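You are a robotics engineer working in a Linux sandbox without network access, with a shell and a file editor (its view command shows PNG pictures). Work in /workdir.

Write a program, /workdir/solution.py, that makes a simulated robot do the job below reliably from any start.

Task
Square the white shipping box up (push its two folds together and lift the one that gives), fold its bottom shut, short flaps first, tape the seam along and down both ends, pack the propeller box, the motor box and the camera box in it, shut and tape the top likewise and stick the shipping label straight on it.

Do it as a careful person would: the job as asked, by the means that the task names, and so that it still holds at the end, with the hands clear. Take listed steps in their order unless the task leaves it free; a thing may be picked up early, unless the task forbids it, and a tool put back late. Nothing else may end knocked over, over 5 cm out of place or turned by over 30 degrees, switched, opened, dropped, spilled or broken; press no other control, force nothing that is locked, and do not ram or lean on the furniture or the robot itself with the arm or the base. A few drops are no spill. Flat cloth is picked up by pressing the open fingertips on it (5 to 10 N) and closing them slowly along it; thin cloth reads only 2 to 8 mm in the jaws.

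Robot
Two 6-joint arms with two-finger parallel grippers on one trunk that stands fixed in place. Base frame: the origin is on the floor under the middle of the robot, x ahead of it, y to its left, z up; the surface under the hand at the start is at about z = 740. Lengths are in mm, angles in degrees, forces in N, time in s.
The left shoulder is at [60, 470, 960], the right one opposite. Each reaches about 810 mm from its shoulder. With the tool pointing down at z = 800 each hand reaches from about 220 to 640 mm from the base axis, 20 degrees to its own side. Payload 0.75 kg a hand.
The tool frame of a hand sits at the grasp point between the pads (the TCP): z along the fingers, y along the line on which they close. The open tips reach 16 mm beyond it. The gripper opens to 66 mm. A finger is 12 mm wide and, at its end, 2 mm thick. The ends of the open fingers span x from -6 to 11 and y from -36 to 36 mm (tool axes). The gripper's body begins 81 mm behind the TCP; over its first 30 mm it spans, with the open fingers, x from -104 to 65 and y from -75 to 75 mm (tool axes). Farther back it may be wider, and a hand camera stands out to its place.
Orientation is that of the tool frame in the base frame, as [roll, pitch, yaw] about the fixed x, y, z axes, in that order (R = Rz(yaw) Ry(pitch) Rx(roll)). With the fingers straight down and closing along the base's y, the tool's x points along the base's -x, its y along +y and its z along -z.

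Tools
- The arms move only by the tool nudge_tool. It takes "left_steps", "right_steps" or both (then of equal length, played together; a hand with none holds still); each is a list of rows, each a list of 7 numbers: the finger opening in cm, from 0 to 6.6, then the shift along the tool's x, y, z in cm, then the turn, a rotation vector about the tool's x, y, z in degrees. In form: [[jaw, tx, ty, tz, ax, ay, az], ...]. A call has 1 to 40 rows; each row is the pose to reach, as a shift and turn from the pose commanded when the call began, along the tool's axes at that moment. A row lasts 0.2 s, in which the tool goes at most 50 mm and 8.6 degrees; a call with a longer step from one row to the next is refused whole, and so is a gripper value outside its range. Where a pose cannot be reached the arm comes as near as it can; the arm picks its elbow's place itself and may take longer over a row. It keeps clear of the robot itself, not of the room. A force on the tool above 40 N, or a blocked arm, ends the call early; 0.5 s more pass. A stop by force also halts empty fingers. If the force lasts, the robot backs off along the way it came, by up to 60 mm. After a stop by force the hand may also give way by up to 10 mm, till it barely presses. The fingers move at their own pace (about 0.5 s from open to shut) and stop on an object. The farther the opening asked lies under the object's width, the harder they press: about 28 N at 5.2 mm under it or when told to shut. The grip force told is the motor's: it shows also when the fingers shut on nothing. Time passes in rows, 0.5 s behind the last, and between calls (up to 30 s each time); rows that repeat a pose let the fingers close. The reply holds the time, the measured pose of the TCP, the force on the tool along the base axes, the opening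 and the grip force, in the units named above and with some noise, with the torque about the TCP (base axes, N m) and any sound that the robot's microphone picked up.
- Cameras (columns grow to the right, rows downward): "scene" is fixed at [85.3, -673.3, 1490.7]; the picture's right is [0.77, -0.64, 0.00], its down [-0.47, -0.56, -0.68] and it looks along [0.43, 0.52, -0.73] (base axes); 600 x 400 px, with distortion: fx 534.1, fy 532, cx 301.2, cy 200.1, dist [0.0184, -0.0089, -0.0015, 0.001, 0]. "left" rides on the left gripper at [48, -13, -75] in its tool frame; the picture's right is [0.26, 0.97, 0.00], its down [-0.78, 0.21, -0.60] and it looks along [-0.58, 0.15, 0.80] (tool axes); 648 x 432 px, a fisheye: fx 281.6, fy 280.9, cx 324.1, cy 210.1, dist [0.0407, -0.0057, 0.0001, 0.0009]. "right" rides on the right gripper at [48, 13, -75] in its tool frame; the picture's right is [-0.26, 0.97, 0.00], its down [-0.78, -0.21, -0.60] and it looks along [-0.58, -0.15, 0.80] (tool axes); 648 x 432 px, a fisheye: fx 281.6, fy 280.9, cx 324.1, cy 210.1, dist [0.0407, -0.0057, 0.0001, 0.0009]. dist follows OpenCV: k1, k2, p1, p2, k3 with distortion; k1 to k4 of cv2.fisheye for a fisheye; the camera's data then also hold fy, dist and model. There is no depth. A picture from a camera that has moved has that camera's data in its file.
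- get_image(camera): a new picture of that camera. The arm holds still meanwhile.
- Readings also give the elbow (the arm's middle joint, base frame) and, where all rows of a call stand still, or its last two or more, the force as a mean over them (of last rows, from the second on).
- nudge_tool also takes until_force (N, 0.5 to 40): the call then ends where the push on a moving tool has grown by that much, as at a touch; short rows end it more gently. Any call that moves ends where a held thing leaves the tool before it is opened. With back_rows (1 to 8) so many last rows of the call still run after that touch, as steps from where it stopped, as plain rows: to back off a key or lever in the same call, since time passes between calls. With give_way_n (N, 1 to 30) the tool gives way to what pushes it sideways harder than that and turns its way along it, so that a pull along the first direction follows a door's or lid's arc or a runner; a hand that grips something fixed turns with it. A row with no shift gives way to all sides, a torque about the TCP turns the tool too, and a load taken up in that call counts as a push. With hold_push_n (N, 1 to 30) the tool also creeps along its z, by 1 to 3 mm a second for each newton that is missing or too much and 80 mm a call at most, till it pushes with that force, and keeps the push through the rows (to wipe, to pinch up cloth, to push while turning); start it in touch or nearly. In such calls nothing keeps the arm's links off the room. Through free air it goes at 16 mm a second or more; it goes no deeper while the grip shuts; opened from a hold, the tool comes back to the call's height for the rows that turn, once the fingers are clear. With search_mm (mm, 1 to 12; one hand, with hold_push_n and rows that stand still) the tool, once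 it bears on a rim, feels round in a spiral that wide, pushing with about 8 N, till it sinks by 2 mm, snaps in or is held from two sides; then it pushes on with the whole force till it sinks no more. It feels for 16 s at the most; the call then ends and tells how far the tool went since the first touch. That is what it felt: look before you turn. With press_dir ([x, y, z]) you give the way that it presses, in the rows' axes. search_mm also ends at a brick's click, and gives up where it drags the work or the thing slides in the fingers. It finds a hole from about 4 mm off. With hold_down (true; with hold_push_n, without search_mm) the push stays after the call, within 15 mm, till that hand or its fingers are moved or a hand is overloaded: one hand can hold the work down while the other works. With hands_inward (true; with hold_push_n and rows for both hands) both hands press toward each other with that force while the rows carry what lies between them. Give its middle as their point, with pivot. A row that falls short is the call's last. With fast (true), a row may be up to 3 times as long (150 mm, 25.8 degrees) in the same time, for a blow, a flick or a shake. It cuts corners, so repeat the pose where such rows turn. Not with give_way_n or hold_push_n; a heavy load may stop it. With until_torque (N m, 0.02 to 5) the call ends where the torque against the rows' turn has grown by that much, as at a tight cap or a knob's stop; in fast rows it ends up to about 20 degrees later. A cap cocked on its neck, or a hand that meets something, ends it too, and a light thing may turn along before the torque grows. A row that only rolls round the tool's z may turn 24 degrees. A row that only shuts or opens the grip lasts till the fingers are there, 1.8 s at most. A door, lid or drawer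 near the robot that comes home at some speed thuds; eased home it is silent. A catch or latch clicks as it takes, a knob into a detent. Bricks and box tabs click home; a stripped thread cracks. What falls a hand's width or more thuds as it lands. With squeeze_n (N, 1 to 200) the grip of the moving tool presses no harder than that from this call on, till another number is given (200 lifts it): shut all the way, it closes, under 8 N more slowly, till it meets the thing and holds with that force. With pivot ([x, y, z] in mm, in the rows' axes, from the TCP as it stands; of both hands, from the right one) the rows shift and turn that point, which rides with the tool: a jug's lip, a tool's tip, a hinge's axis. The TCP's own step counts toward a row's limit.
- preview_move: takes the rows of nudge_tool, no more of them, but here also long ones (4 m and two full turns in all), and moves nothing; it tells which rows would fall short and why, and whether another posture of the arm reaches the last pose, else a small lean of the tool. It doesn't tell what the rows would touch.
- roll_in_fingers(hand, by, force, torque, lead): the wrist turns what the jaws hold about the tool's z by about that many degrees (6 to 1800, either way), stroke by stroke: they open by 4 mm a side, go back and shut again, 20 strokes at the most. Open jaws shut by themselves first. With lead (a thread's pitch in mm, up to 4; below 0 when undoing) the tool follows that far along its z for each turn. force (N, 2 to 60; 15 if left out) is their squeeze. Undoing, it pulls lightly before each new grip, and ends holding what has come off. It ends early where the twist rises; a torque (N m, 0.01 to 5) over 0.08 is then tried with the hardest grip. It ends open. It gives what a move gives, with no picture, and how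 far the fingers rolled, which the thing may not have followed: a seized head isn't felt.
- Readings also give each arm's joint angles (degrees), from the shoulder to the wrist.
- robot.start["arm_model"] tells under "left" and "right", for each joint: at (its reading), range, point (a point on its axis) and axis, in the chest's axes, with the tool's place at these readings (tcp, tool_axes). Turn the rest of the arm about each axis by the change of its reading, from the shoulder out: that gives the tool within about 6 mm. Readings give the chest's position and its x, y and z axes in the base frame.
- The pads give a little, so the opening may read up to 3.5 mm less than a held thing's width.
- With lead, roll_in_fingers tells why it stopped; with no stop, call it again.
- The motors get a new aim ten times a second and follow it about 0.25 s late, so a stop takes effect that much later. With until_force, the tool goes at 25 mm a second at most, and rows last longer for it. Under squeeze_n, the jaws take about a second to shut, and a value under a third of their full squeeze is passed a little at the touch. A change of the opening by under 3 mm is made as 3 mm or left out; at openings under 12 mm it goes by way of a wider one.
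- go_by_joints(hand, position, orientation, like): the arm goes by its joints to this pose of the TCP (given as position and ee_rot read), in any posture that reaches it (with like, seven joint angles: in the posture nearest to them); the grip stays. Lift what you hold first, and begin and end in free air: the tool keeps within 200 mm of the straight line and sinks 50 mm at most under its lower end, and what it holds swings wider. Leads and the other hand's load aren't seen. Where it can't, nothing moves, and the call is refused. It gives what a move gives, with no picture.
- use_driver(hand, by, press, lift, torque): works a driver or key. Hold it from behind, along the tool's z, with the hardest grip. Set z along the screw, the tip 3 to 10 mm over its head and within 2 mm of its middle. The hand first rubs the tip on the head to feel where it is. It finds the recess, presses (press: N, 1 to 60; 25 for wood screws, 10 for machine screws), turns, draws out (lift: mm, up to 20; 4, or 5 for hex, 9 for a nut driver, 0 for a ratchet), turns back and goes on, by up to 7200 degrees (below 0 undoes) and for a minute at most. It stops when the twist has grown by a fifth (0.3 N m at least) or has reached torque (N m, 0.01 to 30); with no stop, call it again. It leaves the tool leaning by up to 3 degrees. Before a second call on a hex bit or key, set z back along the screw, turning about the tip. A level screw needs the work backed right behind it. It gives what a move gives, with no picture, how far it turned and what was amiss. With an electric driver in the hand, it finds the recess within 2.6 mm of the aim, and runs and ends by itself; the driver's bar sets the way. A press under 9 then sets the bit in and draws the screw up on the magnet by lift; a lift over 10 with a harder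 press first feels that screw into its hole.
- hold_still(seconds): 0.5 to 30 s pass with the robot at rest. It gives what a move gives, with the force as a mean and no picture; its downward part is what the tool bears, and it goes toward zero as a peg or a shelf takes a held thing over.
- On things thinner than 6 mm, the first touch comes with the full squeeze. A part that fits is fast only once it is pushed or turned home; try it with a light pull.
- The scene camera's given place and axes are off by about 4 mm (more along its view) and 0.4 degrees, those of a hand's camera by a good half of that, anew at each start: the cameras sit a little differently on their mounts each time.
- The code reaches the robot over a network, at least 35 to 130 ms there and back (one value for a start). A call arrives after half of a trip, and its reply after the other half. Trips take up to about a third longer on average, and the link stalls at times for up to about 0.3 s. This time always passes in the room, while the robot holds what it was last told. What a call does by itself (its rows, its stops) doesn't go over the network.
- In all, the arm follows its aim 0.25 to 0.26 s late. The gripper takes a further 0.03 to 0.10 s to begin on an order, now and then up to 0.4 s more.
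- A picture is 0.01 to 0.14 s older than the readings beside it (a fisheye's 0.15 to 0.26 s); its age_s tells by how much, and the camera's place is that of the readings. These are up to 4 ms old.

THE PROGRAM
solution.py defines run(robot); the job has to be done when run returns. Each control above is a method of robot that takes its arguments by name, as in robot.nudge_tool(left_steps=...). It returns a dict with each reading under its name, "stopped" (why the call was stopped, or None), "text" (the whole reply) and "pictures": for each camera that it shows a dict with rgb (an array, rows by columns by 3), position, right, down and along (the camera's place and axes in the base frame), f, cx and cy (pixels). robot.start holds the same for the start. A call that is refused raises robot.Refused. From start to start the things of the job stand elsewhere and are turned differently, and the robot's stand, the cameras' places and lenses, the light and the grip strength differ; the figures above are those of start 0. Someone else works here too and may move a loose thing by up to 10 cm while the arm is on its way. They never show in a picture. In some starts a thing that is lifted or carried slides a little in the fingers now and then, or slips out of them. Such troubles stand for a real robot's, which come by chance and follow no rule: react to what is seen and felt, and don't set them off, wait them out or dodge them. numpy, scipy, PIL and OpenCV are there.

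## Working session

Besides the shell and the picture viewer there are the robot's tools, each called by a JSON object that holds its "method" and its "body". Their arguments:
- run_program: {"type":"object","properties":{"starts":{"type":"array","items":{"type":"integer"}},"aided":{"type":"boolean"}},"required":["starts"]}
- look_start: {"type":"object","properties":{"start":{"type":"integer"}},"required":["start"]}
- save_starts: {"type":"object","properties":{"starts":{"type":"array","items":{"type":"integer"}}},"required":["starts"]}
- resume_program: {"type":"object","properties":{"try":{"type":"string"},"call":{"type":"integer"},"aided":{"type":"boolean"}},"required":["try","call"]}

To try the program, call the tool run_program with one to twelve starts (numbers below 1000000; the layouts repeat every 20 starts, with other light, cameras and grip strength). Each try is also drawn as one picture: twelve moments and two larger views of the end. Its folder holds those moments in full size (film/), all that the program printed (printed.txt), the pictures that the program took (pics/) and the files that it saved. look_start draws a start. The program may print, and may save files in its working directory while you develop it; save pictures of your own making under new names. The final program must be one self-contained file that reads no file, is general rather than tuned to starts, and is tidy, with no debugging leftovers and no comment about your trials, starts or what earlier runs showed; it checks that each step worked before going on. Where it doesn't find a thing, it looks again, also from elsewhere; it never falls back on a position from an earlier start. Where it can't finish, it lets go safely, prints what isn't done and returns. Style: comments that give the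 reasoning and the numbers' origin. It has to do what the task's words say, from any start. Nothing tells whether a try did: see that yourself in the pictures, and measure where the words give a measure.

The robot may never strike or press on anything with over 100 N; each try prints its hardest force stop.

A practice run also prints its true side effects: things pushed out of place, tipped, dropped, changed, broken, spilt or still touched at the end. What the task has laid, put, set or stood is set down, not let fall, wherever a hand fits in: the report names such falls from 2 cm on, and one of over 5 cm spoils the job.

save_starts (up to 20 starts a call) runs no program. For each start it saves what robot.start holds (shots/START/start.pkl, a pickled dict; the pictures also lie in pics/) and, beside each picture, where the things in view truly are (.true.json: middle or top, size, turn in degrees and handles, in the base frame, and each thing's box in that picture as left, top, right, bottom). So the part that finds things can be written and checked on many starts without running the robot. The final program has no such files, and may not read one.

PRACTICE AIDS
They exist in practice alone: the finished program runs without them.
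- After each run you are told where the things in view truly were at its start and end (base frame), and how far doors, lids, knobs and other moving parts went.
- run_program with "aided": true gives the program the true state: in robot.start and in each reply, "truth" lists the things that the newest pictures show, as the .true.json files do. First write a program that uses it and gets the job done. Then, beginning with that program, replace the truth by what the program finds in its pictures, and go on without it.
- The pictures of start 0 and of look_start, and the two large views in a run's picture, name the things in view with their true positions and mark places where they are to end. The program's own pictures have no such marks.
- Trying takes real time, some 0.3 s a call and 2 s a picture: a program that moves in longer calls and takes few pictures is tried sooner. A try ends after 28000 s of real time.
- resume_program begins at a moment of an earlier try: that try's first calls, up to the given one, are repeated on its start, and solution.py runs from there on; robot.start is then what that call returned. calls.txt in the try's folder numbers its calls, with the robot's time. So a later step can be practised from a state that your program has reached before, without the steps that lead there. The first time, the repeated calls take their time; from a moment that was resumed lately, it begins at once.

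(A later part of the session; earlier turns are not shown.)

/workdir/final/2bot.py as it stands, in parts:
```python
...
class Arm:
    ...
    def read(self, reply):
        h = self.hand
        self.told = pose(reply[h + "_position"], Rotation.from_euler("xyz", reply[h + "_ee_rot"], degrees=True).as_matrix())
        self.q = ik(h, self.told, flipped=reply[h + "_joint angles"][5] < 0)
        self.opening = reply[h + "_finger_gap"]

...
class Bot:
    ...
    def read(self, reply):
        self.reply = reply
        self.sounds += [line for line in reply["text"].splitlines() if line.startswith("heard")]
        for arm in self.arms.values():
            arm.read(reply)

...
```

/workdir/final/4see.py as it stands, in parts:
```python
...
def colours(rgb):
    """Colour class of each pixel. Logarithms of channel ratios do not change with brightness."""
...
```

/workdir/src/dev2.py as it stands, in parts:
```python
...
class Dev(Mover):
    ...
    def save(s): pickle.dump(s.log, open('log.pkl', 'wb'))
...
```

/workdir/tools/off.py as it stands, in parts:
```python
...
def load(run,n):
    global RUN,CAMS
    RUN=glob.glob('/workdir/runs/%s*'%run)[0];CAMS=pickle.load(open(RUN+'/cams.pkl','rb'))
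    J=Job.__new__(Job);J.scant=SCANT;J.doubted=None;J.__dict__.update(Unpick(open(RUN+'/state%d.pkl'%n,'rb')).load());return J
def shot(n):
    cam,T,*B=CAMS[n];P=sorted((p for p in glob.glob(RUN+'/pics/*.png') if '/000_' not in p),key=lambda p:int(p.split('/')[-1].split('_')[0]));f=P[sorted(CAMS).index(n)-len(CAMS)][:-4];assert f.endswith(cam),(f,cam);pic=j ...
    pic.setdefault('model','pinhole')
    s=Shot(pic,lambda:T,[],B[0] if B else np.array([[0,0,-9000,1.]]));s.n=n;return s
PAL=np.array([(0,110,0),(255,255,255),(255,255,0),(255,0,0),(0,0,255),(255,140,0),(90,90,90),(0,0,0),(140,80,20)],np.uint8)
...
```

```bash
cd /workdir; cat final/4see.py
```

```text
# ---------------------------------------------------------------------------------------------------------------
# Seeing. Things are convex solids of known size and colour. Their outlines are matched to the edges in the
# pictures, and one least-squares fit places the things and the cameras (and so corrects the arms' readings).

MAT, WHITE, YELLOW, RED, BLUE, ORANGE, OTHER, UNSEEN, BROWN = range(9)
TAPE = ORANGE, YELLOW, BROWN    # in the shade it is paler, and in the mat's green light less red


def project(cam, pose_cam, pts):
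    """Pixels of base-frame points; NaN for those that the lens does not show."""
    p = apply(inv(pose_cam), np.atleast_2d(pts))
    k = cam["dist"]
    if cam["model"] == "fisheye":
        r = np.maximum(np.hypot(p[:, 0], p[:, 1]), 1e-9)
        t = np.arctan2(r, p[:, 2])
        t2 = t * t
        s = t * (1 + t2 * (k[0] + t2 * (k[1] + t2 * (k[2] + t2 * k[3])))) / r
        x, y = p[:, 0] * s, p[:, 1] * s
    else:
        z = np.maximum(p[:, 2], 1.0)
        a, b = np.clip(p[:, 0] / z, -1.5, 1.5), np.clip(p[:, 1] / z, -1.5, 1.5)
        r2 = a * a + b * b
        s = 1 + r2 * (k[0] + r2 * (k[1] + r2 * k[4]))
        x = a * s + 2 * k[2] * a * b + k[3] * (r2 + 2 * a * a)
        y = b * s + k[2] * (r2 + 2 * b * b) + 2 * k[3] * a * b
    return np.column_stack([cam["f"] * x + cam["cx"], cam["fy"] * y + cam["cy"]])


def rays(cam, pose_cam, px):
    px = np.asarray(px, float).reshape(-1, 1, 2)
    K = np.array([[cam["f"], 0, cam["cx"]], [0, cam["fy"], cam["cy"]], [0, 0, 1]])
    undistort = cv2.fisheye.undistortPoints if cam["model"] == "fisheye" else cv2.undistortPoints
    n = undistort(px, K, np.asarray(cam["dist"], float)).reshape(-1, 2)
    d = np.column_stack([n, np.ones(len(n))])
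    return d / np.linalg.norm(d, axis=1, keepdims=True) @ pose_cam[:3, :3].T


def told_pose(cam):
    R = np.column_stack([cam["right"], cam["down"], cam["along"]])
    u, _, vt = np.linalg.svd(R)
    return pose(cam["position"], u @ vt)


def colours(rgb):
    """Colour class of each pixel. Logarithms of channel ratios do not change with brightness."""
    level = np.log(cv2.GaussianBlur(rgb, (0, 0), 0.8).astype(np.float32) + 4)
    green = level[..., 1]
    r, b = level[..., 0] - green, level[..., 2] - green
    mat = (r + b < -0.25) & (r + b > -0.7) & (np.abs(r - b + 0.13) < 0.33)
    lit = green > 3.5
    shade = np.median(green[mat & lit]) if (mat & lit).sum() > 3000 else 4.7
    kinds = {MAT: mat & lit,
             WHITE: (np.abs(r + b) < 0.2) & (np.abs(r - b) < 0.33) & (green > shade - 0.1),
             YELLOW: (b < -0.5) & (r < -0.27 * b) & (r > -0.2),
             ORANGE: (b < -0.47) & (r > -0.27 * b) & (r < -0.9 * b),
             RED: (r > 0.35) & (b > -0.4 * r) & (b < 0.3),
             BLUE: (b - r > 0.6) & (b > 0.22),
             BROWN: (r - b > 0.42) & (r > 0) & lit}
    return np.select(list(kinds.values()), list(kinds), OTHER).astype(np.uint8)


class Shot:
    """A picture, and the camera's pose as a function of the unknowns. `balls` cover the robot."""

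    def __init__(self, picture, carrier, unknowns, balls):
        self.lens, self.rgb, self.carrier = picture, picture["rgb"], carrier
        self.play = Unknown([0.7] * 3 + [0.12] * 3)
        self.unknowns = [*unknowns, self.play]
        height, width = self.rgb.shape[:2]
        coarse = np.mgrid[2:height:4, 2:width:4][::-1].transpose(1, 2, 0)
        T = self.frames()[0]
        sight = self.sight = rays(picture, T, coarse)
        balls = balls[np.linalg.norm(balls[:, :3] - T[:3, 3], axis=1) > balls[:, 3] + 12]
        to_ball = balls[:, :3] - T[:3, 3]
        distance = np.linalg.norm(to_ball, axis=1)
        cover = np.cos(np.arcsin(balls[:, 3] / distance) + np.radians(1.5))
        hidden = (sight @ (to_ball.T / distance) > cover).any(axis=1)
        # The fisheyes are black beyond some 63 degrees from their axis.
        hidden |= sight @ T[:3, 2] < np.cos(np.radians(61))
        self.kind = colours(self.rgb)
        self.kind[cv2.resize(hidden.reshape(coarse.shape[:2]).astype(np.uint8), (width, height), interpolation=cv2.INTER_NEAREST) > 0] = UNSEEN

    def frames(self):
        return [self.carrier() @ nudged(self.play.value)]

    def pixels(self, points):
        return project(self.lens, self.frames()[0], points)

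    def kind_at(self, px):
        px = np.clip(px, -9, 9999).astype(np.float32)
        return cv2.remap(self.kind, px[..., 0], px[..., 1], cv2.INTER_NEAREST, borderValue=UNSEEN)

    def covered_by(self, things):
        """Which of the sight lines, one to every fourth pixel each way, meet the things."""
        eye = self.frames()[0][:3, 3]
        cones = [outline(apply(T, cuboid(2 * half)), eye)[1] for thing in things for T, half in thing.blocks()]
        return np.any([within(normals, self.sight) for normals in cones], axis=0)


def outline(corners, eye):
    """The silhouette of a convex solid: its corners from the eye, and outward normals of the planes through its sides."""
    sight = corners - eye
    middle = sight.mean(axis=0)
    flat = sight @ axes_zx(middle, [0.3, 0.9, 0.1])
    flat = 1000 * flat[:, :2] / np.maximum(flat[:, 2:], 5)
    ring = sight[cv2.convexHull(flat.astype(np.float32), returnPoints=False).ravel()]
    normals = np.cross(ring, np.roll(ring, -1, axis=0))
    normals /= np.maximum(np.linalg.norm(normals, axis=1, keepdims=True), 1e-9)
    return ring, normals * -np.sign(normals @ middle)[:, None]


def within(normals, sight):
    return (sight @ normals.T < 0).all(axis=1)


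def border(inside, outside):
    """Where along lines of half-pixel steps the one kind lies 2.5 to 4 pixels before and the other as far after."""
    return inside[:, :-16] & inside[:, 3:-13] & outside[:, 16:] & outside[:, 13:-3]


def edge_matches(shot, things, others, reach):
    """Samples the things' outlines and seeks each sample's edge up to `reach` pixels along its normal.

    Gives per thing: the solid's number, the point, its normal, and how far out the edge was seen (pixels; NaN if not).
    """
    T, f = shot.frames()[0], shot.lens["f"]
    eye = T[:3, 3]
    cones = [(thing, k, colour, *outline(corners, eye)) for thing in [*things, *others] for k, (corners, colour) in enumerate(thing.solids())]
    found = {}
    for thing in things:
        parts = []
        for owner, k, colour, ring, normals in cones:
            if owner is thing:
                side = np.roll(ring, -1, axis=0) - ring
                ends = np.cumsum(np.linalg.norm(np.cross(ring, side), axis=1) / (ring ** 2).sum(axis=1) * f)
                along = np.interp(np.arange(2.0, ends[-1], 4.0), np.r_[0, ends], np.arange(len(ends) + 1))
                i = along.astype(int)
                parts.append(np.column_stack([ring[i] + (along - i)[:, None] * side[i], normals[i], np.tile([k, colour], (len(i), 1))]))
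        sight, normal, (solid, colour) = (lambda a: (a[:, :3], a[:, 3:6], a[:, 6:].T.astype(int)))(np.vstack(parts))
        pixel = np.linalg.norm(sight, axis=1, keepdims=True) / f
        free = sight @ T[:3, 2] > 0.3 * f * pixel[:, 0]
        for out in (0.3, 4 + reach / 2):
            for cone in cones:
                free &= ~within(cone[4], sight + out * pixel * normal)
        px = project(shot.lens, T, eye + sight)
        free &= shot.kind_at(px[None])[0] != UNSEEN if len(px) else free
        if free.sum() < 3:
            continue
        sight, normal, solid, colour, pixel, px = (a[free] for a in (sight, normal, solid, colour, pixel, px))
        across = project(shot.lens, T, eye + sight + pixel * normal) - px
        steps = np.arange(-reach - 4, reach + 4.1, 0.5)
        line = (px[:, None] + across[:, None] * steps[:, None]).astype(np.float32)
        kind = shot.kind_at(line)
        own = kind == colour[:, None]
        edge = border(own, ~own & (kind != UNSEEN))
        # In the shade, white card has no colour of its own but stands out against the mat; so does the gun's hub against its roll.
        for shaded, around in (WHITE, MAT), (BLUE, TAPE):
            edge |= border(own | (kind == OTHER), np.isin(kind, around)) & (colour[:, None] == shaded)
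        rgb = cv2.remap(shot.rgb, line[..., 0], line[..., 1], cv2.INTER_LINEAR).astype(np.float32)
        change = np.linalg.norm(rgb[:, 10:-6] - rgb[:, 6:-10], axis=2)
        steps = steps[8:-8]
        score = change * edge * np.exp(-(steps / reach) ** 2)
        rows, j = np.arange(len(px)), np.clip(score.argmax(axis=1), 1, len(steps) - 2)
        before, peak, after = (change[rows, j + d] for d in (-1, 0, 1))
        offset = steps[j] + 0.5 * np.clip(0.5 * (before - after) / np.minimum(before - 2 * peak + after, -1e-3), -1, 1)
        good = (score.max(axis=1) > 8) & (peak >= np.maximum(before, after) - 2)
        found[thing] = (solid, eye + sight, normal, np.where(good, offset, np.nan))
    return found


def twists(owner, columns, size):
    """How the owner's frames shift and turn (about the origin) with each of the free unknowns."""
    back = np.array([inv(T) for T in owner.frames()])
    out = np.zeros((len(back), 6, size))
    for unknown in owner.unknowns:
        for k, column in enumerate(columns.get(unknown, ())):
            unknown.value[k] += 1e-3
            D = (np.array(owner.frames()) @ back - np.eye(4)) / 1e-3
            unknown.value[k] -= 1e-3
            out[:, :, column] = np.column_stack([D[:, :3, 3], D[:, 2, 1], D[:, 0, 2], D[:, 1, 0]])
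    return out


def adjust(matches, free, scatter):
    """One robust Gauss-Newton step on the `free` unknowns. `matches` holds what edge_matches gave for each shot."""
    ends = np.cumsum([len(u.value) for u in free])
    columns = {u: range(end - len(u.value), end) for u, end in zip(free, ends)}
    moves = {thing: twists(thing, columns, ends[-1]) for thing in {t for found in matches.values() for t in found}}
    J, offsets = [np.zeros((0, ends[-1]))], [np.zeros(0)]
    for shot, found in matches.items():
        eye, camera = shot.frames()[0][:3, 3], twists(shot, columns, ends[-1])
        for thing, match in found.items():
            solid, point, normal, offset = (a[np.isfinite(match[3])] for a in match)
            slope = normal * shot.lens["f"] / np.linalg.norm(point - eye, axis=1, keepdims=True)
            J.append(np.einsum("ni,nik->nk", np.hstack([slope, np.cross(point, slope)]), (moves[thing] - camera)[solid]))
            offsets.append(offset)
    J, offsets = np.vstack(J), np.concatenate(offsets)
    firm = np.concatenate([u.spread for u in free]) ** -2.0
    pull = firm * np.concatenate([u.expected - u.value for u in free])
    step = np.zeros(ends[-1])
    for soft in scatter * vec(4, 2, 1.4, 1, 1):
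        weight = 1 / (soft ** 2 + (offsets - J @ step) ** 2) / 3
        normal_matrix = J.T @ (weight[:, None] * J) + np.diag(firm)
        step = np.linalg.solve(normal_matrix, J.T @ (weight * offsets) + pull)
    doubt = np.sqrt(np.diag(np.linalg.inv(normal_matrix)))
    for u in free:
        u.value += step[columns[u]]
        u.doubt = doubt[columns[u]]


# How far (pixels) the edges are sought in each round of a fit.
NEAR, WIDE = (14, 10, 7, 5, 3, 3), (28, 20, 14, 10, 7, 5, 3, 3)


def fit(shots, things, others=(), also=(), reaches=NEAR):
    """Fits the things (and the unknowns in `also`) to the shots; each then has the share of its outline that was met."""
    free = [u for thing in things for u in thing.unknowns] + [shot.play for shot in shots] + list(also)
    for reach in reaches:
        matches = {shot: edge_matches(shot, things, others, reach) for shot in shots}
        adjust(matches, free, max(0.5, reach / 7))
    for thing in things:
        offsets = np.concatenate([found[thing][3] for found in matches.values() if thing in found] + [np.full(10, np.nan)])
        thing.met = np.mean(np.abs(np.nan_to_num(offsets, nan=9)) < 1.5)


def seek(shots, thing, cell=4.0):
    """Puts the thing where its cross-sections have its colour in all shots and their surroundings have not."""
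    turns = thing.turns
    thing.where.value[:3] = 0
    solids = thing.solids()
    rim = int(max(np.linalg.norm(corners[:, :2], axis=1).max() for corners, _ in solids) / cell) + 7
    xs, ys = (np.arange(low - rim * cell, high + rim * cell, cell) for low, high in thing.region)
    scores = np.zeros((len(turns), len(xs), len(ys)), np.float32)
    for z, colour in thing.levels:
        grid = np.stack([*np.meshgrid(xs, ys, indexing="ij"), np.full(scores.shape[1:], z)], axis=2).reshape(-1, 3)
        votes, voters = np.full(scores.shape[1:], 0.1, np.float32), np.full(scores.shape[1:], 0.3, np.float32)
        for shot in shots:
            kind = shot.kind_at(shot.pixels(grid).reshape(len(xs), len(ys), 2))
            votes += (kind == colour) | (kind == OTHER) & thing.shaded
            voters += kind != UNSEEN
        # Closing fills in the lettering.
        cover, section = cv2.morphologyEx(votes / voters, cv2.MORPH_CLOSE, np.ones((7, 7), np.uint8)), []
        for corners in (corners for corners, c in solids if c == colour):
            height = corners[:, 2] - z
            section += [p for p, h in zip(corners, height) if abs(h) < 7]
            section += [a + (b - a) * ha / (ha - hb) for a, ha in zip(corners, height) for b, hb in zip(corners, height) if ha < 0 < hb]
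        for k, turn in enumerate(turns):
            ring = cv2.convexHull(np.round(16 * ((np.array(section) @ rz(turn).T)[:, 1::-1] / cell + rim)).astype(np.int32))
            body = cv2.fillConvexPoly(np.zeros((2 * rim + 1,) * 2, np.uint8), ring, 1, shift=4)
            around = cv2.dilate(body, np.ones((9, 9), np.uint8)) - body
            inner = body - cv2.erode(body, np.ones((13, 13), np.uint8))
            scores[k] += cv2.filter2D(cover ** 2, -1, inner / inner.sum() - around / around.sum())
    scores = scores[:, rim:-rim, rim:-rim] / len(thing.levels)
    k, i, j = np.unravel_index(scores.argmax(), scores.shape)
    thing.where.expect([xs[i + rim], ys[j + rim], turns[k], *thing.where.value[3:]])


def blobs(shot, thing):
    """Sight lines (camera axes) to patches on the mat that have the thing's colour and about its size."""
    (corners, colour), T = thing.shapes[0], shot.frames()[0]
    patch = cv2.morphologyEx((shot.kind == colour).astype(np.uint8), cv2.MORPH_CLOSE, np.ones((5, 5), np.uint8))
    found = []
    for contour in cv2.findContours(patch, cv2.RETR_EXTERNAL, cv2.CHAIN_APPROX_SIMPLE)[0]:
        moments = cv2.moments(cv2.convexHull(contour))
        if moments["m00"] < 100:
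            continue
        px = vec(moments["m10"], moments["m01"]) / moments["m00"]
        sight = rays(shot.lens, T, px)[0]
        distance = (thing.height - T[2, 3]) / min(sight[2], -0.05)
        ring = contour[:, 0] - px
        around = shot.kind_at((px + ring * (1 + 5 / np.linalg.norm(ring + 1e-3, axis=1, keepdims=True)))[None])
        area = moments["m00"] * (distance / shot.lens["f"]) ** 2 / np.prod(np.ptp(corners, axis=0)[:2])
        if np.mean(around == MAT) > 0.6 and 0.5 < area < 2.5 and distance < 1100:
            found.append((sight @ T[:3, :3], T[:3, 3] + distance * sight))
    return found


def rough_fit(shots, goods, unknowns):
    """A first correction of the readings, which may be 8 degrees off, from the middles of the coloured boxes."""
    seen = {(shot, thing): blobs(shot, thing) for shot in shots for thing in goods}
    for thing in goods:
        spots = np.array([spot[:2] for shot in shots for _, spot in seen[shot, thing]]).reshape(-1, 2)
        spots = spots[(np.abs(spots - [400, 150]) < [300, 350]).all(axis=1)]
        if len(spots):
            support = np.exp(-np.linalg.norm(spots[:, None] - spots, axis=2) ** 2 / 60 ** 2).sum(axis=1)
            thing.where.expect([*spots[support.argmax()], 0])
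    for gate in (80, 50, 30, 20, 12):
        matches = {shot: {} for shot in shots}
        for (shot, thing), patches in seen.items():
            T, middle = shot.frames()[0], thing.frame()[:3, 3]
            axes = axes_zx(middle - T[:3, 3], T[:3, 0])
            for sight, _ in patches:
                offset = shot.lens["f"] * (T[:3, :3] @ sight) @ axes[:, :2]
                if np.linalg.norm(offset) < gate:
                    matches[shot][thing] = (np.zeros(2, int), np.array([middle, middle]), axes[:, :2].T, offset)
        adjust(matches, [thing.where for thing in goods] + unknowns, gate / 10)


def share(shots, points, colour, outward=None):
    """The share of the points that have this colour (or one of these) in some shot, among those that any shot shows.

    Points on a face with the normal `outward` count only in the shots that face it.
    """
    facing = [shot for shot in shots if outward is None or unit(shot.frames()[0][:3, 3] - points.mean(axis=0)) @ outward > 0.3]
    kinds = np.array([shot.kind_at(shot.pixels(points)[None])[0] for shot in facing] + [np.full(len(points), UNSEEN)])
    return np.isin(kinds, colour).any(axis=0).sum() / max((kinds != UNSEEN).any(axis=0).sum(), 1)
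```

```bash
cd /workdir; for s in 44 45 46 42; do echo == $s; grep -nE "hold tape gun|STEP .* tape|look tape gun" runs/103_start$s/out.txt | cut -c1-200; done; ls runs/103_start44
```

```text
== 44
2:STEP 51 lay the tape gun ready t=96 cpu=8
5:   64 hold tape gun [ 560.9 -544.9  830.2] -3.2 met 0.52 | off [0.9 2.1 3.2] yaw -3.0 tilt 25 moved [-0.1  0.4  0.4] [  0.4 -20.6   1.5]
6:   66 hold tape gun [ 439.9 -699.1  843.3] 10.1 met 0.39 | off [ 0.9  2.9 18.3] yaw 10.0 tilt 24 moved [0. 0. 0.] [0. 0. 0.]
7:   82 look tape gun [ 441.9 -697.4  769. ] 10.8 met -1.00 | off [0.9 4.6 0. ] yaw 10.0 tilt 0
35:STEP 273 tape the bottom t=484 cpu=37
37:   286 hold tape gun [ 437.6 -699.9  770.2] 11.2 met 0.82 | off [-3.4  2.1  1.2] yaw 10.0 tilt 0 moved [ 5.2 -0.3  4.4] [ 0.2  0.5 -0.1]
38:   288 hold tape gun [ 467.8 -691.4  919.6] 12.5 met 0.82 | off [0.8 2.6 3.6] yaw 11.0 tilt 52 moved [ 5.4 -0.1  5.1] [0.6 0.9 0.6]
40:   289 hold tape gun [ 467.9 -691.4  919.8] 12.3 met 0.84 | off [0.9 2.6 3.8] yaw 11.0 tilt 52 moved [ 5.4 -0.   5.2] [0.7 0.8 0.6]
41:   301 hold tape gun [ 558.5 -190.4  997.9] 144.0 met 0.82 | off [-1.5 -1.4  1.9] yaw 144.0 tilt 90 moved [ 5.3 -0.   5.2] [0.4 1.3 0.7]
44:   340 hold tape gun [ 252.1   10.3 1166. ] -65.3 met 0.79 | off [-1.9 -0.7  5. ] yaw -67.0 tilt 78 moved [-10.1   0.   -4.4] [ -0.  -13.3  -0.3]
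50:STEP 365 tape the bottom t=658 cpu=40
52:   380 hold tape gun [ 445.5 -695.1  769.8] 11.2 met 0.76 | off [-3.5  1.9  0.8] yaw 10.0 tilt 0 moved [ 3.9 -0.3  3.9] [ 0.4  0.4 -0.3]
53:   382 hold tape gun [ 476.2 -686.3  919.5] 13.6 met 0.82 | off [1.2 2.7 3.5] yaw 12.0 tilt 53 moved [ 3.9 -0.2  4.9] [0.3 1.9 0.7]
55:   383 hold tape gun [ 476.3 -686.4  919.9] 13.7 met 0.84 | off [1.3 2.6 3.9] yaw 12.0 tilt 53 moved [ 3.9 -0.3  5. ] [0.4 1.9 0.8]
56:   394 hold tape gun [ 552.9 -188.9  998.2] 141.9 met 0.82 | off [-1.1 -0.9  2.2] yaw 142.0 tilt 90 moved [ 3.7 -0.2  4.9] [0.1 2.4 0.9]
59:   429 hold tape gun [ 247.9   11.6 1165.6] -64.1 met 0.74 | off [-2.1 -0.4  4.6] yaw -66.0 tilt 79 moved [-9.3  0.  -2.9] [  0.  -12.2  -0.5]
65:STEP 454 tape the bottom t=820 cpu=42
67:   466 hold tape gun [ 449.5 -691.6  770.1] 11.9 met 0.79 | off [-3.5  1.4  1.1] yaw 10.0 tilt 0 moved [ 3.8 -0.4  4.5] [ 0.5  0.5 -0.2]
68:   468 hold tape gun [ 479.7 -686.4  921.6] 12.9 met 0.84 | off [1.7 2.6 3.6] yaw 12.0 tilt 53 moved [ 4.  -0.   5.7] [0.7 1.7 0.6]
70:   469 hold tape gun [ 479.7 -686.3  921.8] 12.7 met 0.85 | off [1.7 2.7 3.8] yaw 12.0 tilt 53 moved [4.  0.1 5.8] [0.9 1.7 0.5]
71:   479 hold tape gun [ 547.6 -188.6  998.4] 143.7 met 0.85 | off [-1.4 -0.6  2.4] yaw 144.0 tilt 90 moved [3.9 0.2 5.6] [0.6 2.2 0.5]
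74:   517 hold tape gun [ 245.4   14.9 1163.2] -57.6 met 0.75 | off [-2.6 -0.1  5.2] yaw -58.0 tilt 82 moved [-11.2  -0.1  -3.2] [ 0.3 -8.9 -0.6]
75:   520 hold tape gun [ 470.7 -690.1  909.9] 12.2 met 0.79 | off [1.7 1.9 5.9] yaw 13.0 tilt 63 moved [-1.   0.1  0.2] [ 0.1 11.1  0. ]
80:STEP 546 tape the bottom t=989 cpu=45
82:   558 hold tape gun [ 452.9 -693.9  770.3] 13.2 met 0.80 | off [-4.1  2.1  1.3] yaw 12.0 tilt 0 moved [ 4.8 -0.3  3.8] [ 0.2  0.5 -0.2]
83:   560 hold tape gun [ 481.4 -686.4  919.9] 15.0 met 0.81 | off [1.4 2.6 3.9] yaw 14.0 tilt 54 moved [ 4.8 -0.2  4.4] [0.5 1.8 0.7]
85:   561 hold tape gun [ 481.5 -686.6  920.1] 15.3 met 0.83 | off [1.5 2.4 4.1] yaw 14.0 tilt 53 moved [ 4.7 -0.4  4.4] [0.4 1.8 0.8]
86:   574 hold tape gun [ 549.1 -189.   998. ] 106.1 met 0.81 | off [-1.9 -1.   2. ] yaw 107.0 tilt 97 moved [ 3.9 -0.3  4.3] [-0.1  9.4  0.6]
89:   607 hold tape gun [ 249.7   23.6 1163.9] -36.0 met 0.79 | off [0.7 0.6 3.9] yaw -43.0 tilt 88 moved [-6.9 -0.6 -5.8] [ 0.5  0.3 -2.8]
90:   610 hold tape gun [ 474.7 -687.2  914.7] 15.7 met 0.78 | off [-0.3  1.8  4.7] yaw 14.0 tilt 57 moved [0.1 0.8 2.5] [-0.2  5.1  3. ]
95:STEP 632 tape the bottom t=1148 cpu=47
97:   642 hold tape gun [ 453.  -692.8  769.9] 12.4 met 0.83 | off [-3.   2.2  0.9] yaw 11.0 tilt 0 moved [ 5.1 -0.4  4.6] [-0.1  0.7 -0.5]
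101:   657 look tape gun [ 456.4 -689.6  769. ] 13.1 met -1.00 | off [0.4 4.4 0. ] yaw 12.0 tilt 0
== 45
2:STEP 51 lay the tape gun ready t=95 cpu=8
5:   67 hold tape gun [ 394.4 -416.1  840.7] -7.7 met 0.16 | off [ 9.4  5.9 12.7] yaw -7.0 tilt 21 moved [0. 0. 0.] [0. 0. 0.]
6:   69 hold tape gun [ 475.3 -539.3  832.1] 21.1 met 0.68 | off [5.3 7.7 4.1] yaw 20.0 tilt 23 moved [-1.6 -0.2  3.1] [  0.3 -21.1   1.2]
7:   85 look tape gun [ 485.4 -538.3  769. ] 20.4 met -1.00 | off [6.4 9.7 0. ] yaw 19.0 tilt 0
31:STEP 245 tape the bottom t=417 cpu=32
33:   259 hold tape gun [ 482.8 -541.7  769.9] 20.3 met 0.85 | off [3.8 6.3 0.9] yaw 19.0 tilt 0 moved [ 4.6 -0.5  4.3] [ 0.3  0.2 -0.4]
34:   261 hold tape gun [ 510.5 -526.7  918.5] 22.5 met 0.85 | off [7.5 7.3 2.5] yaw 22.0 tilt 51 moved [ 4.7 -0.4  4.9] [ 0.7 -0.9  0.1]
36:   262 hold tape gun [ 510.6 -526.8  918.8] 22.5 met 0.87 | off [7.6 7.2 2.8] yaw 22.0 tilt 51 moved [ 4.7 -0.6  5.1] [ 0.8 -1.   0.2]
37:   277 hold tape gun [ 546.  -168.6  999.9] 146.6 met 0.85 | off [3.  6.4 1.9] yaw 146.0 tilt 90 moved [ 4.6 -0.6  4.8] [ 0.5 -0.8  0.2]
40:   310 hold tape gun [ 239.5   34.  1164.2] -34.5 met 0.85 | off [0.5 4.  3.2] yaw -35.0 tilt 90 moved [-4.7 -0.4 -2.7] [ 0.3  0.1 -1.7]
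82:STEP 568 tape the top t=971 cpu=92
86:   610 hold tape gun [ 512.9 -517.8  918.2] 23.9 met 0.84 | off [6.9 8.2 2.2] yaw 23.0 tilt 52 moved [ 3.4 -0.3  3.9] [ 0.6  0.7 -0. ]
94:STEP 626 tape the top t=1089 cpu=119
108:   710 hold tape gun [ 488.1 -525.9  770.2] 24.7 met 0.82 | off [4.1 6.1 1.2] yaw 24.0 tilt 0 moved [ 3.7 -0.2  3.6] [ 0.7  0.  -0.4]
109:   712 hold tape gun [ 517.6 -515.7  919.3] 24.7 met 0.84 | off [7.6 8.3 2.3] yaw 24.0 tilt 51 moved [ 3.7 -0.3  4. ] [ 0.6 -0.6  0.2]
117:STEP 726 tape the top t=1320 cpu=190
125:   809 hold tape gun [ 521.9 -507.6  920.9] 26.5 met 0.83 | off [6.9 7.4 2.9] yaw 25.0 tilt 52 moved [ 3.5 -0.7  3.7] [ 0.5 -0.3  0.3]
130:   810 hold tape gun [ 522.1 -507.8  921.2] 26.5 met 0.83 | off [7.1 7.2 3.2] yaw 25.0 tilt 52 moved [ 3.5 -0.7  3.8] [ 0.5 -0.3  0.4]
151:STEP 1010 put the tape gun back t=1884 cpu=285
154:   1026 hold tape gun [ 494.4 -514.7  833.9] 26.4 met 0.62 | off [8.4 9.3 6.9] yaw 26.0 tilt 19 moved [ 0.1 -0.2  2. ] [ 0.5 -8.3  1.4]
155:   1041 look tape gun [ 400.6 -415.1  769. ] -6.3 met -1.00 | off [7.6 8.9 0. ] yaw -8.0 tilt 0
== 46
2:STEP 51 lay the tape gun ready t=97 cpu=8
5:   69 hold tape gun [ 364.3 -564.4  832.6] 10.8 met 0.78 | off [-2.7 -0.4 -3.4] yaw 11.0 tilt 10 moved [-0.   0.2 -0.8] [-0.1 -9.4  1.2]
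6:   87 look tape gun [ 458.1 -681.8  769. ] 0.8 met -1.00 | off [-1.9  0.2  0. ] yaw 0.0 tilt 0
33:STEP 285 tape the bottom t=495 cpu=27
35:   297 hold tape gun [ 453.8 -683.2  770. ] 1.0 met 0.86 | off [-7.2 -1.2  1. ] yaw 0.0 tilt 0 moved [ 3.  -0.3  4. ] [0.2 0.3 0.2]
39:   312 look tape gun [ 458.7 -682.9  769. ] 1.5 met -1.00 | off [-2.3  0.1  0. ] yaw 0.0 tilt 0
40:STEP 312 tape the bottom t=543 cpu=28
42:   324 hold tape gun [ 486.5 -680.9  922.7] 1.1 met 0.81 | off [-2.5 -0.9  2.7] yaw 0.0 tilt 52 moved [ 3.5 -0.2  4.3] [0.5 0.1 0.5]
44:   325 hold tape gun [ 486.6 -681.   923.1] 1.0 met 0.79 | off [-2.4 -1.   3.1] yaw 0.0 tilt 52 moved [ 3.5 -0.2  4.7] [0.6 0.3 0.5]
50:   386 look tape gun [ 451.3 -671.2  769. ] 50.8 met -1.00 | off [-3.7  1.8  0. ] yaw 50.0 tilt 0
== 42
2:STEP 51 lay the tape gun ready t=95 cpu=8
5:   64 hold tape gun [ 516.6 -618.   830.4] 10.8 met 0.73 | off [-9.4 -2.   3.4] yaw 11.0 tilt 24 moved [ 2.2 -0.9  3.5] [  0.8 -22.5   0.4]
6:   77 look tape gun [ 524.7 -618.   769. ] 10.4 met -1.00 | off [-7.3  0.   0. ] yaw 10.0 tilt 0
42:STEP 257 tape the bottom t=479 cpu=78
44:   269 hold tape gun [ 552.  -613.3  922.1] 10.2 met 0.85 | off [-7.  -3.3  3.1] yaw 10.0 tilt 51 moved [ 3.2 -0.   4.1] [ 0.5 -0.4  0.4]
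46:   270 hold tape gun [ 552.2 -613.4  922.6] 10.1 met 0.81 | off [-7.8 -3.4  3.6] yaw 10.0 tilt 51 moved [ 3.2 -0.2  4.7] [ 0.6 -0.4  0.4]
47:   281 hold tape gun [ 504.9 -211.5  997.5] 135.7 met 0.81 | off [-6.1 -3.5  2.5] yaw 138.0 tilt 89 moved [ 3.1 -0.2  4.8] [ 0.5 -0.   0.4]
88:STEP 549 tape the top t=1028 cpu=198
90:   568 hold tape gun [ 552.  -609.7  924.6] 11.3 met 0.84 | off [-7.  -3.7  3.6] yaw 10.0 tilt 52 moved [ 4.2 -0.3  3.8] [0.6 0.7 0.5]
95:   569 hold tape gun [ 552.1 -609.7  924.8] 11.4 met 0.81 | off [-6.9 -2.7  2.8] yaw 10.0 tilt 52 moved [ 4.2 -0.4  3.8] [0.6 0.7 0.5]
96:   580 hold tape gun [ 504.7 -240.2  926.8] 137.6 met 0.85 | off [-6.3 -3.2  2.8] yaw 140.0 tilt 90 moved [ 4.2 -0.2  3.8] [0.6 0.8 0.5]
99:   611 hold tape gun [ 233.5   10.9 1094.1] -39.5 met 0.80 | off [-5.5 -2.1  4.1] yaw -40.0 tilt 91 moved [-3.9 -0.6 -3.2] [ 0.8  1.  -2.4]
108:STEP 702 put the tape gun back t=1325 cpu=229
111:   730 look tape gun [ 346.3 -555.2  769. ] 15.9 met -1.00 | off [-6.7  1.8  0. ] yaw 15.0 tilt 0
calls.txt
cams.pkl
film
film.png
out.txt
pics
printed.txt
solution.py
start.pkl
state177.pkl
state194.pkl
state214.pkl
state254.pkl
state273.pkl
state365.pkl
state454.pkl
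state51.pkl
state546.pkl
state632.pkl
state82.pkl
```

```bash
cd /workdir; cat final/8plan.py; cat > /tmp/h.py <<'E'
exec(open('/workdir/tools/off.py').read())
ims=[]
for run,st,ns in (('103_start44',273,(286,340)),('103_start45',245,(259,310))):
    J=load(run,st)
    for n in ns:
        s=shot(n); ims.append(np.vstack([s.rgb[60:400,150:500],PAL[s.kind][60:400,150:500]]))
Image.fromarray(np.hstack(ims)).save('/workdir/v/m.png')
E
python3 /tmp/h.py
```

```text
# ---------------------------------------------------------------------------------------------------------------
# Planning. The arms reach little, so each stage of the work has its own place, found by rehearsing it there.
# An order is (space, action, arguments...); the space holds what the action must not touch.

AMPLE, FAIR, SCANT = 16.0, 8.0, -4.0    # room that ends a search; that needs no better place; that will do at a pinch

# The ways in which an action can be done, the plainest first.
WAYS = {
    slide: [((along, *left), right) for along in (0, -45, 45, -90) for left in ((36, -90, 90), (24, -90, 90), (40, -60, 0), (40, -30, 0))
            for right in ((0, 0, 1), (0, 0, -1), (0, -12, 1), (45, 0, 1))],
    stand_up: [(1,), (-1,)],
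    carry: [(slants,) for slants in itertools.product((0, 20, -20), repeat=2)],
    crease: [(slants,) for slants in itertools.product((12, 22, 2), repeat=2)],
    fold: [(swings,) for swings in itertools.product((35, 50, 20), repeat=2)],
    tape: list(itertools.product((55, 45), (0, 25, -25))),
    flip: list(itertools.product((50, 40), (-30, -45, -15))),
    shove: list(itertools.product((0, 90), (50, 40), (-30, -45, 0))),
    flare: [(slants,) for slants in itertools.product((12, 24, 0), repeat=2)],
    stick: [(0,), (-30,), (30,)],
}


class Planner(Looker):
    def __init__(self, robot):
        super().__init__(robot)
        self.handling, self.scant = self.box, SCANT

    def best(self, need, space, action, *arguments):
        """The rehearsal of an order's roomiest way, or None if no way has more room than `need`."""
        best = None
        for way in WAYS.get(action, [()]):
            rehearsal = self.rehearse(space, need, action, *arguments, *way)
            if rehearsal.room > need:
                best, need = rehearsal, rehearsal.room + 2
                best.way = way
                if need > AMPLE:
                    break
        return best

    def room(self, need, orders):
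        """The least room that the orders have, or `need` if they have no more than that."""
        least = AMPLE
        for order in orders:
            best = self.best(need, *order)
            if not best:
                return need
            least = min(least, best.room)
        return least

    def do(self, action, thing, *arguments, touching=()):
        best = self.best(self.scant, self.space([thing, *touching]), action, thing, *arguments)
        if not best:
            raise NoRoom(f"no room to {action.__name__.replace('_', ' ')} the {thing.name}")
        action(self, thing, *arguments, *best.way)

    def take(self, thing, *how):
        self.handling = thing
        self.do(pick, thing, *how)

    def lay(self, thing, place):
        """A thing that has turned in the fingers may have to be laid down farther from the robot."""
        order = put, thing, thing.holder.hand, inv(thing.in_hand)
        places = (shifted(place, x * X) for x in (0, 30, 60, 90))
        self.do(*order, next((T for T in places if self.best(self.scant, self.space(), *order, T)), place))
        self.handling = self.box

    def cleared(self):
        """The space that the box would have if the wares were out of its way."""
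        return self.space([self.box, *self.wares])

    def room_for(self, work, box, need=-99):
        """The room of the orders that `work` gives for this box. A corner may stand out over the table's edge a little."""
        support = self.inside_mat(box.footing()) + 62
        return min(support, self.room(need, work(box))) if support > need else need

    def site(self, work, model, around, transport, *details):
        """A copy of `model` at the place where `work` has most room and to which `transport` can bring the box.

        A coarse grid is searched from `around` outward, then the best place is improved by random steps.
        """
        space, box = self.cleared(), self.box
        start = self.best(self.scant, space, transport, box, None, *details)
        if not start:
            return None
        # Getting there need be no roomier than setting out.
        allowance = 2 + max(0, AMPLE - start.room)
        best, most, scale = model.at(*around), -60, vec(3, 3, 1)

        def places():
            grid = vec(*itertools.product(range(-6, 7), range(-5, 6), range(-3, 4))) * 9 * scale
            yield from around + grid[np.linalg.norm(grid / scale, axis=1).argsort()]
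            for reach in np.geomspace(8, 1.5, 250):
                yield best.where.value[:3] + reach * scale * self.chance.normal(size=3)

        for place in places():
            there = model.at(*place)
            room = self.room_for(work, there, most + 0.5)
            way = room > most + 0.5 and self.best(most + 0.5 - allowance, space, transport, box, there, *details)
            if way:
                best, most, passable = there, min(room, way.room + allowance), way.room > self.scant
                if most >= AMPLE:
                    break
        return best if most > self.scant and passable else None

    def grasps(self, space, need, ware, hand="left", slants=(22,), offs=(None,), skews=(0,)):
        """The ways (hand, grasp, skew) to pick up the ware with more room than `need`, the roomiest and plainest first."""
        turns = range(0, 360, 90 if ware.size[0] == ware.width else 180)
        ways = [(hand, ware_grasp(ware, turn, slant, off), skew) for skew in skews for off in offs for slant in slants for turn in turns]
        rooms = [min(self.rehearse(space, need, pick, ware, *way).room, AMPLE) for way in ways]
        return [ways[k] for k in np.argsort(np.negative(rooms), kind="stable") if rooms[k] > need]

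    def any_grasps(self, space, ware):
        """A few ways for each hand. Odd grasps are taken only where plain ones have little room."""
        end = (ware.size[0] - 46) / 2
        odd = (0, 22, 40, -20, 55), (0, end, -end)
        for need, variety in (FAIR, ((0, 22, 40), (0,))), (FAIR, odd), (self.scant, (*odd, (0, 20, -20))):
            yield [way for hand in HANDS for way in self.grasps(space, need, ware, hand, *variety)[:3]]

    def clear(self, orders, box):
        """Parks the wares that lie in the way of the orders, or that could not be picked up once the box is like `box`."""
        swept = np.vstack([balls for order in orders for balls in self.best(-np.inf, *order).swept])
        for _ in range(2 * len(self.wares)):
            if not any(self.park(ware, swept, box) for ware in self.wares if not ware.packed):
                return

    def park(self, ware, swept, box):
        """Moves the ware, if need be, to a place on the far left from which it can be packed. Tells whether it did."""
        now, then = self.space([ware]), self.space([ware, self.box], [box])
        low = swept[swept[:, 2] - swept[:, 3] < TABLE + 60]

        def merit(x, y, *_):
            clearance = (np.hypot(low[:, 0] - x, low[:, 1] - y) - low[:, 3]).min(initial=999) - ware.size[0] / 2
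            return min(clearance, AMPLE) + 0.2 * y

        packable = self.grasps(then, 0, ware)
        if packable and Space(ware.blocks()).gap(swept) > FAIR:
            return False
        least = merit(*ware.where.value) + 10 if packable else -np.inf
        spots = [spot for spot in itertools.product(range(230, 520, 20), range(-60, 440, 20)) if self.inside_mat([spot]) > 20]
        spots = sorted((spot for spot in spots if merit(*spot) > least), key=lambda spot: -merit(*spot))
        for ways in self.any_grasps(now, ware):
            for spot, turn in itertools.product(spots if ways else [], range(0, 360, 45)):
                there = ware.at(*spot, turn)
                if self.inside_mat(there.solids()[0][0]) < 0 or now.gap(moved(there.frame(), ware.own_balls)) < 26:
                    continue
                for way in ways:
                    if self.rehearse(now, AMPLE, put, ware, *way[:2], there.frame()).room > AMPLE and self.grasps(then, FAIR, there):
                        self.take(ware, *way)
                        self.lay(ware, there.frame())
                        return True
        return False
```

View /workdir/v/m.png

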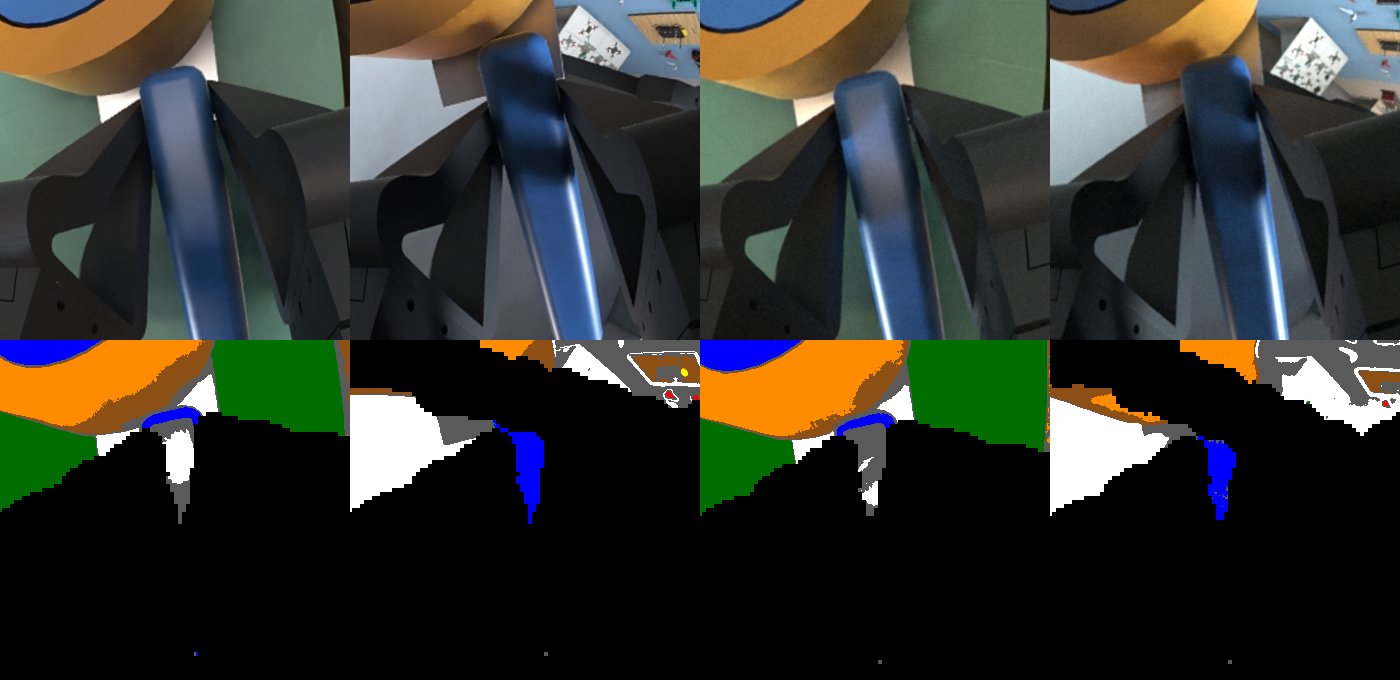

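```bash
cd /workdir; cat > /tmp/h.py <<'E'
exec(open('/workdir/tools/off.py').read())
ims=[]
for run,st,ns in (('103_start44',273,(286,340)),('103_start45',245,(259,310))):
    J=load(run,st)
    for n in ns:
        s=shot(n); ims.append(np.vstack([s.rgb[0:200,50:400],PAL[colours(s.rgb)][0:200,50:400]]))
Image.fromarray(np.hstack(ims)).save('/workdir/v/m.png')
E
python3 /tmp/h.py
```

```text
(no output)
```

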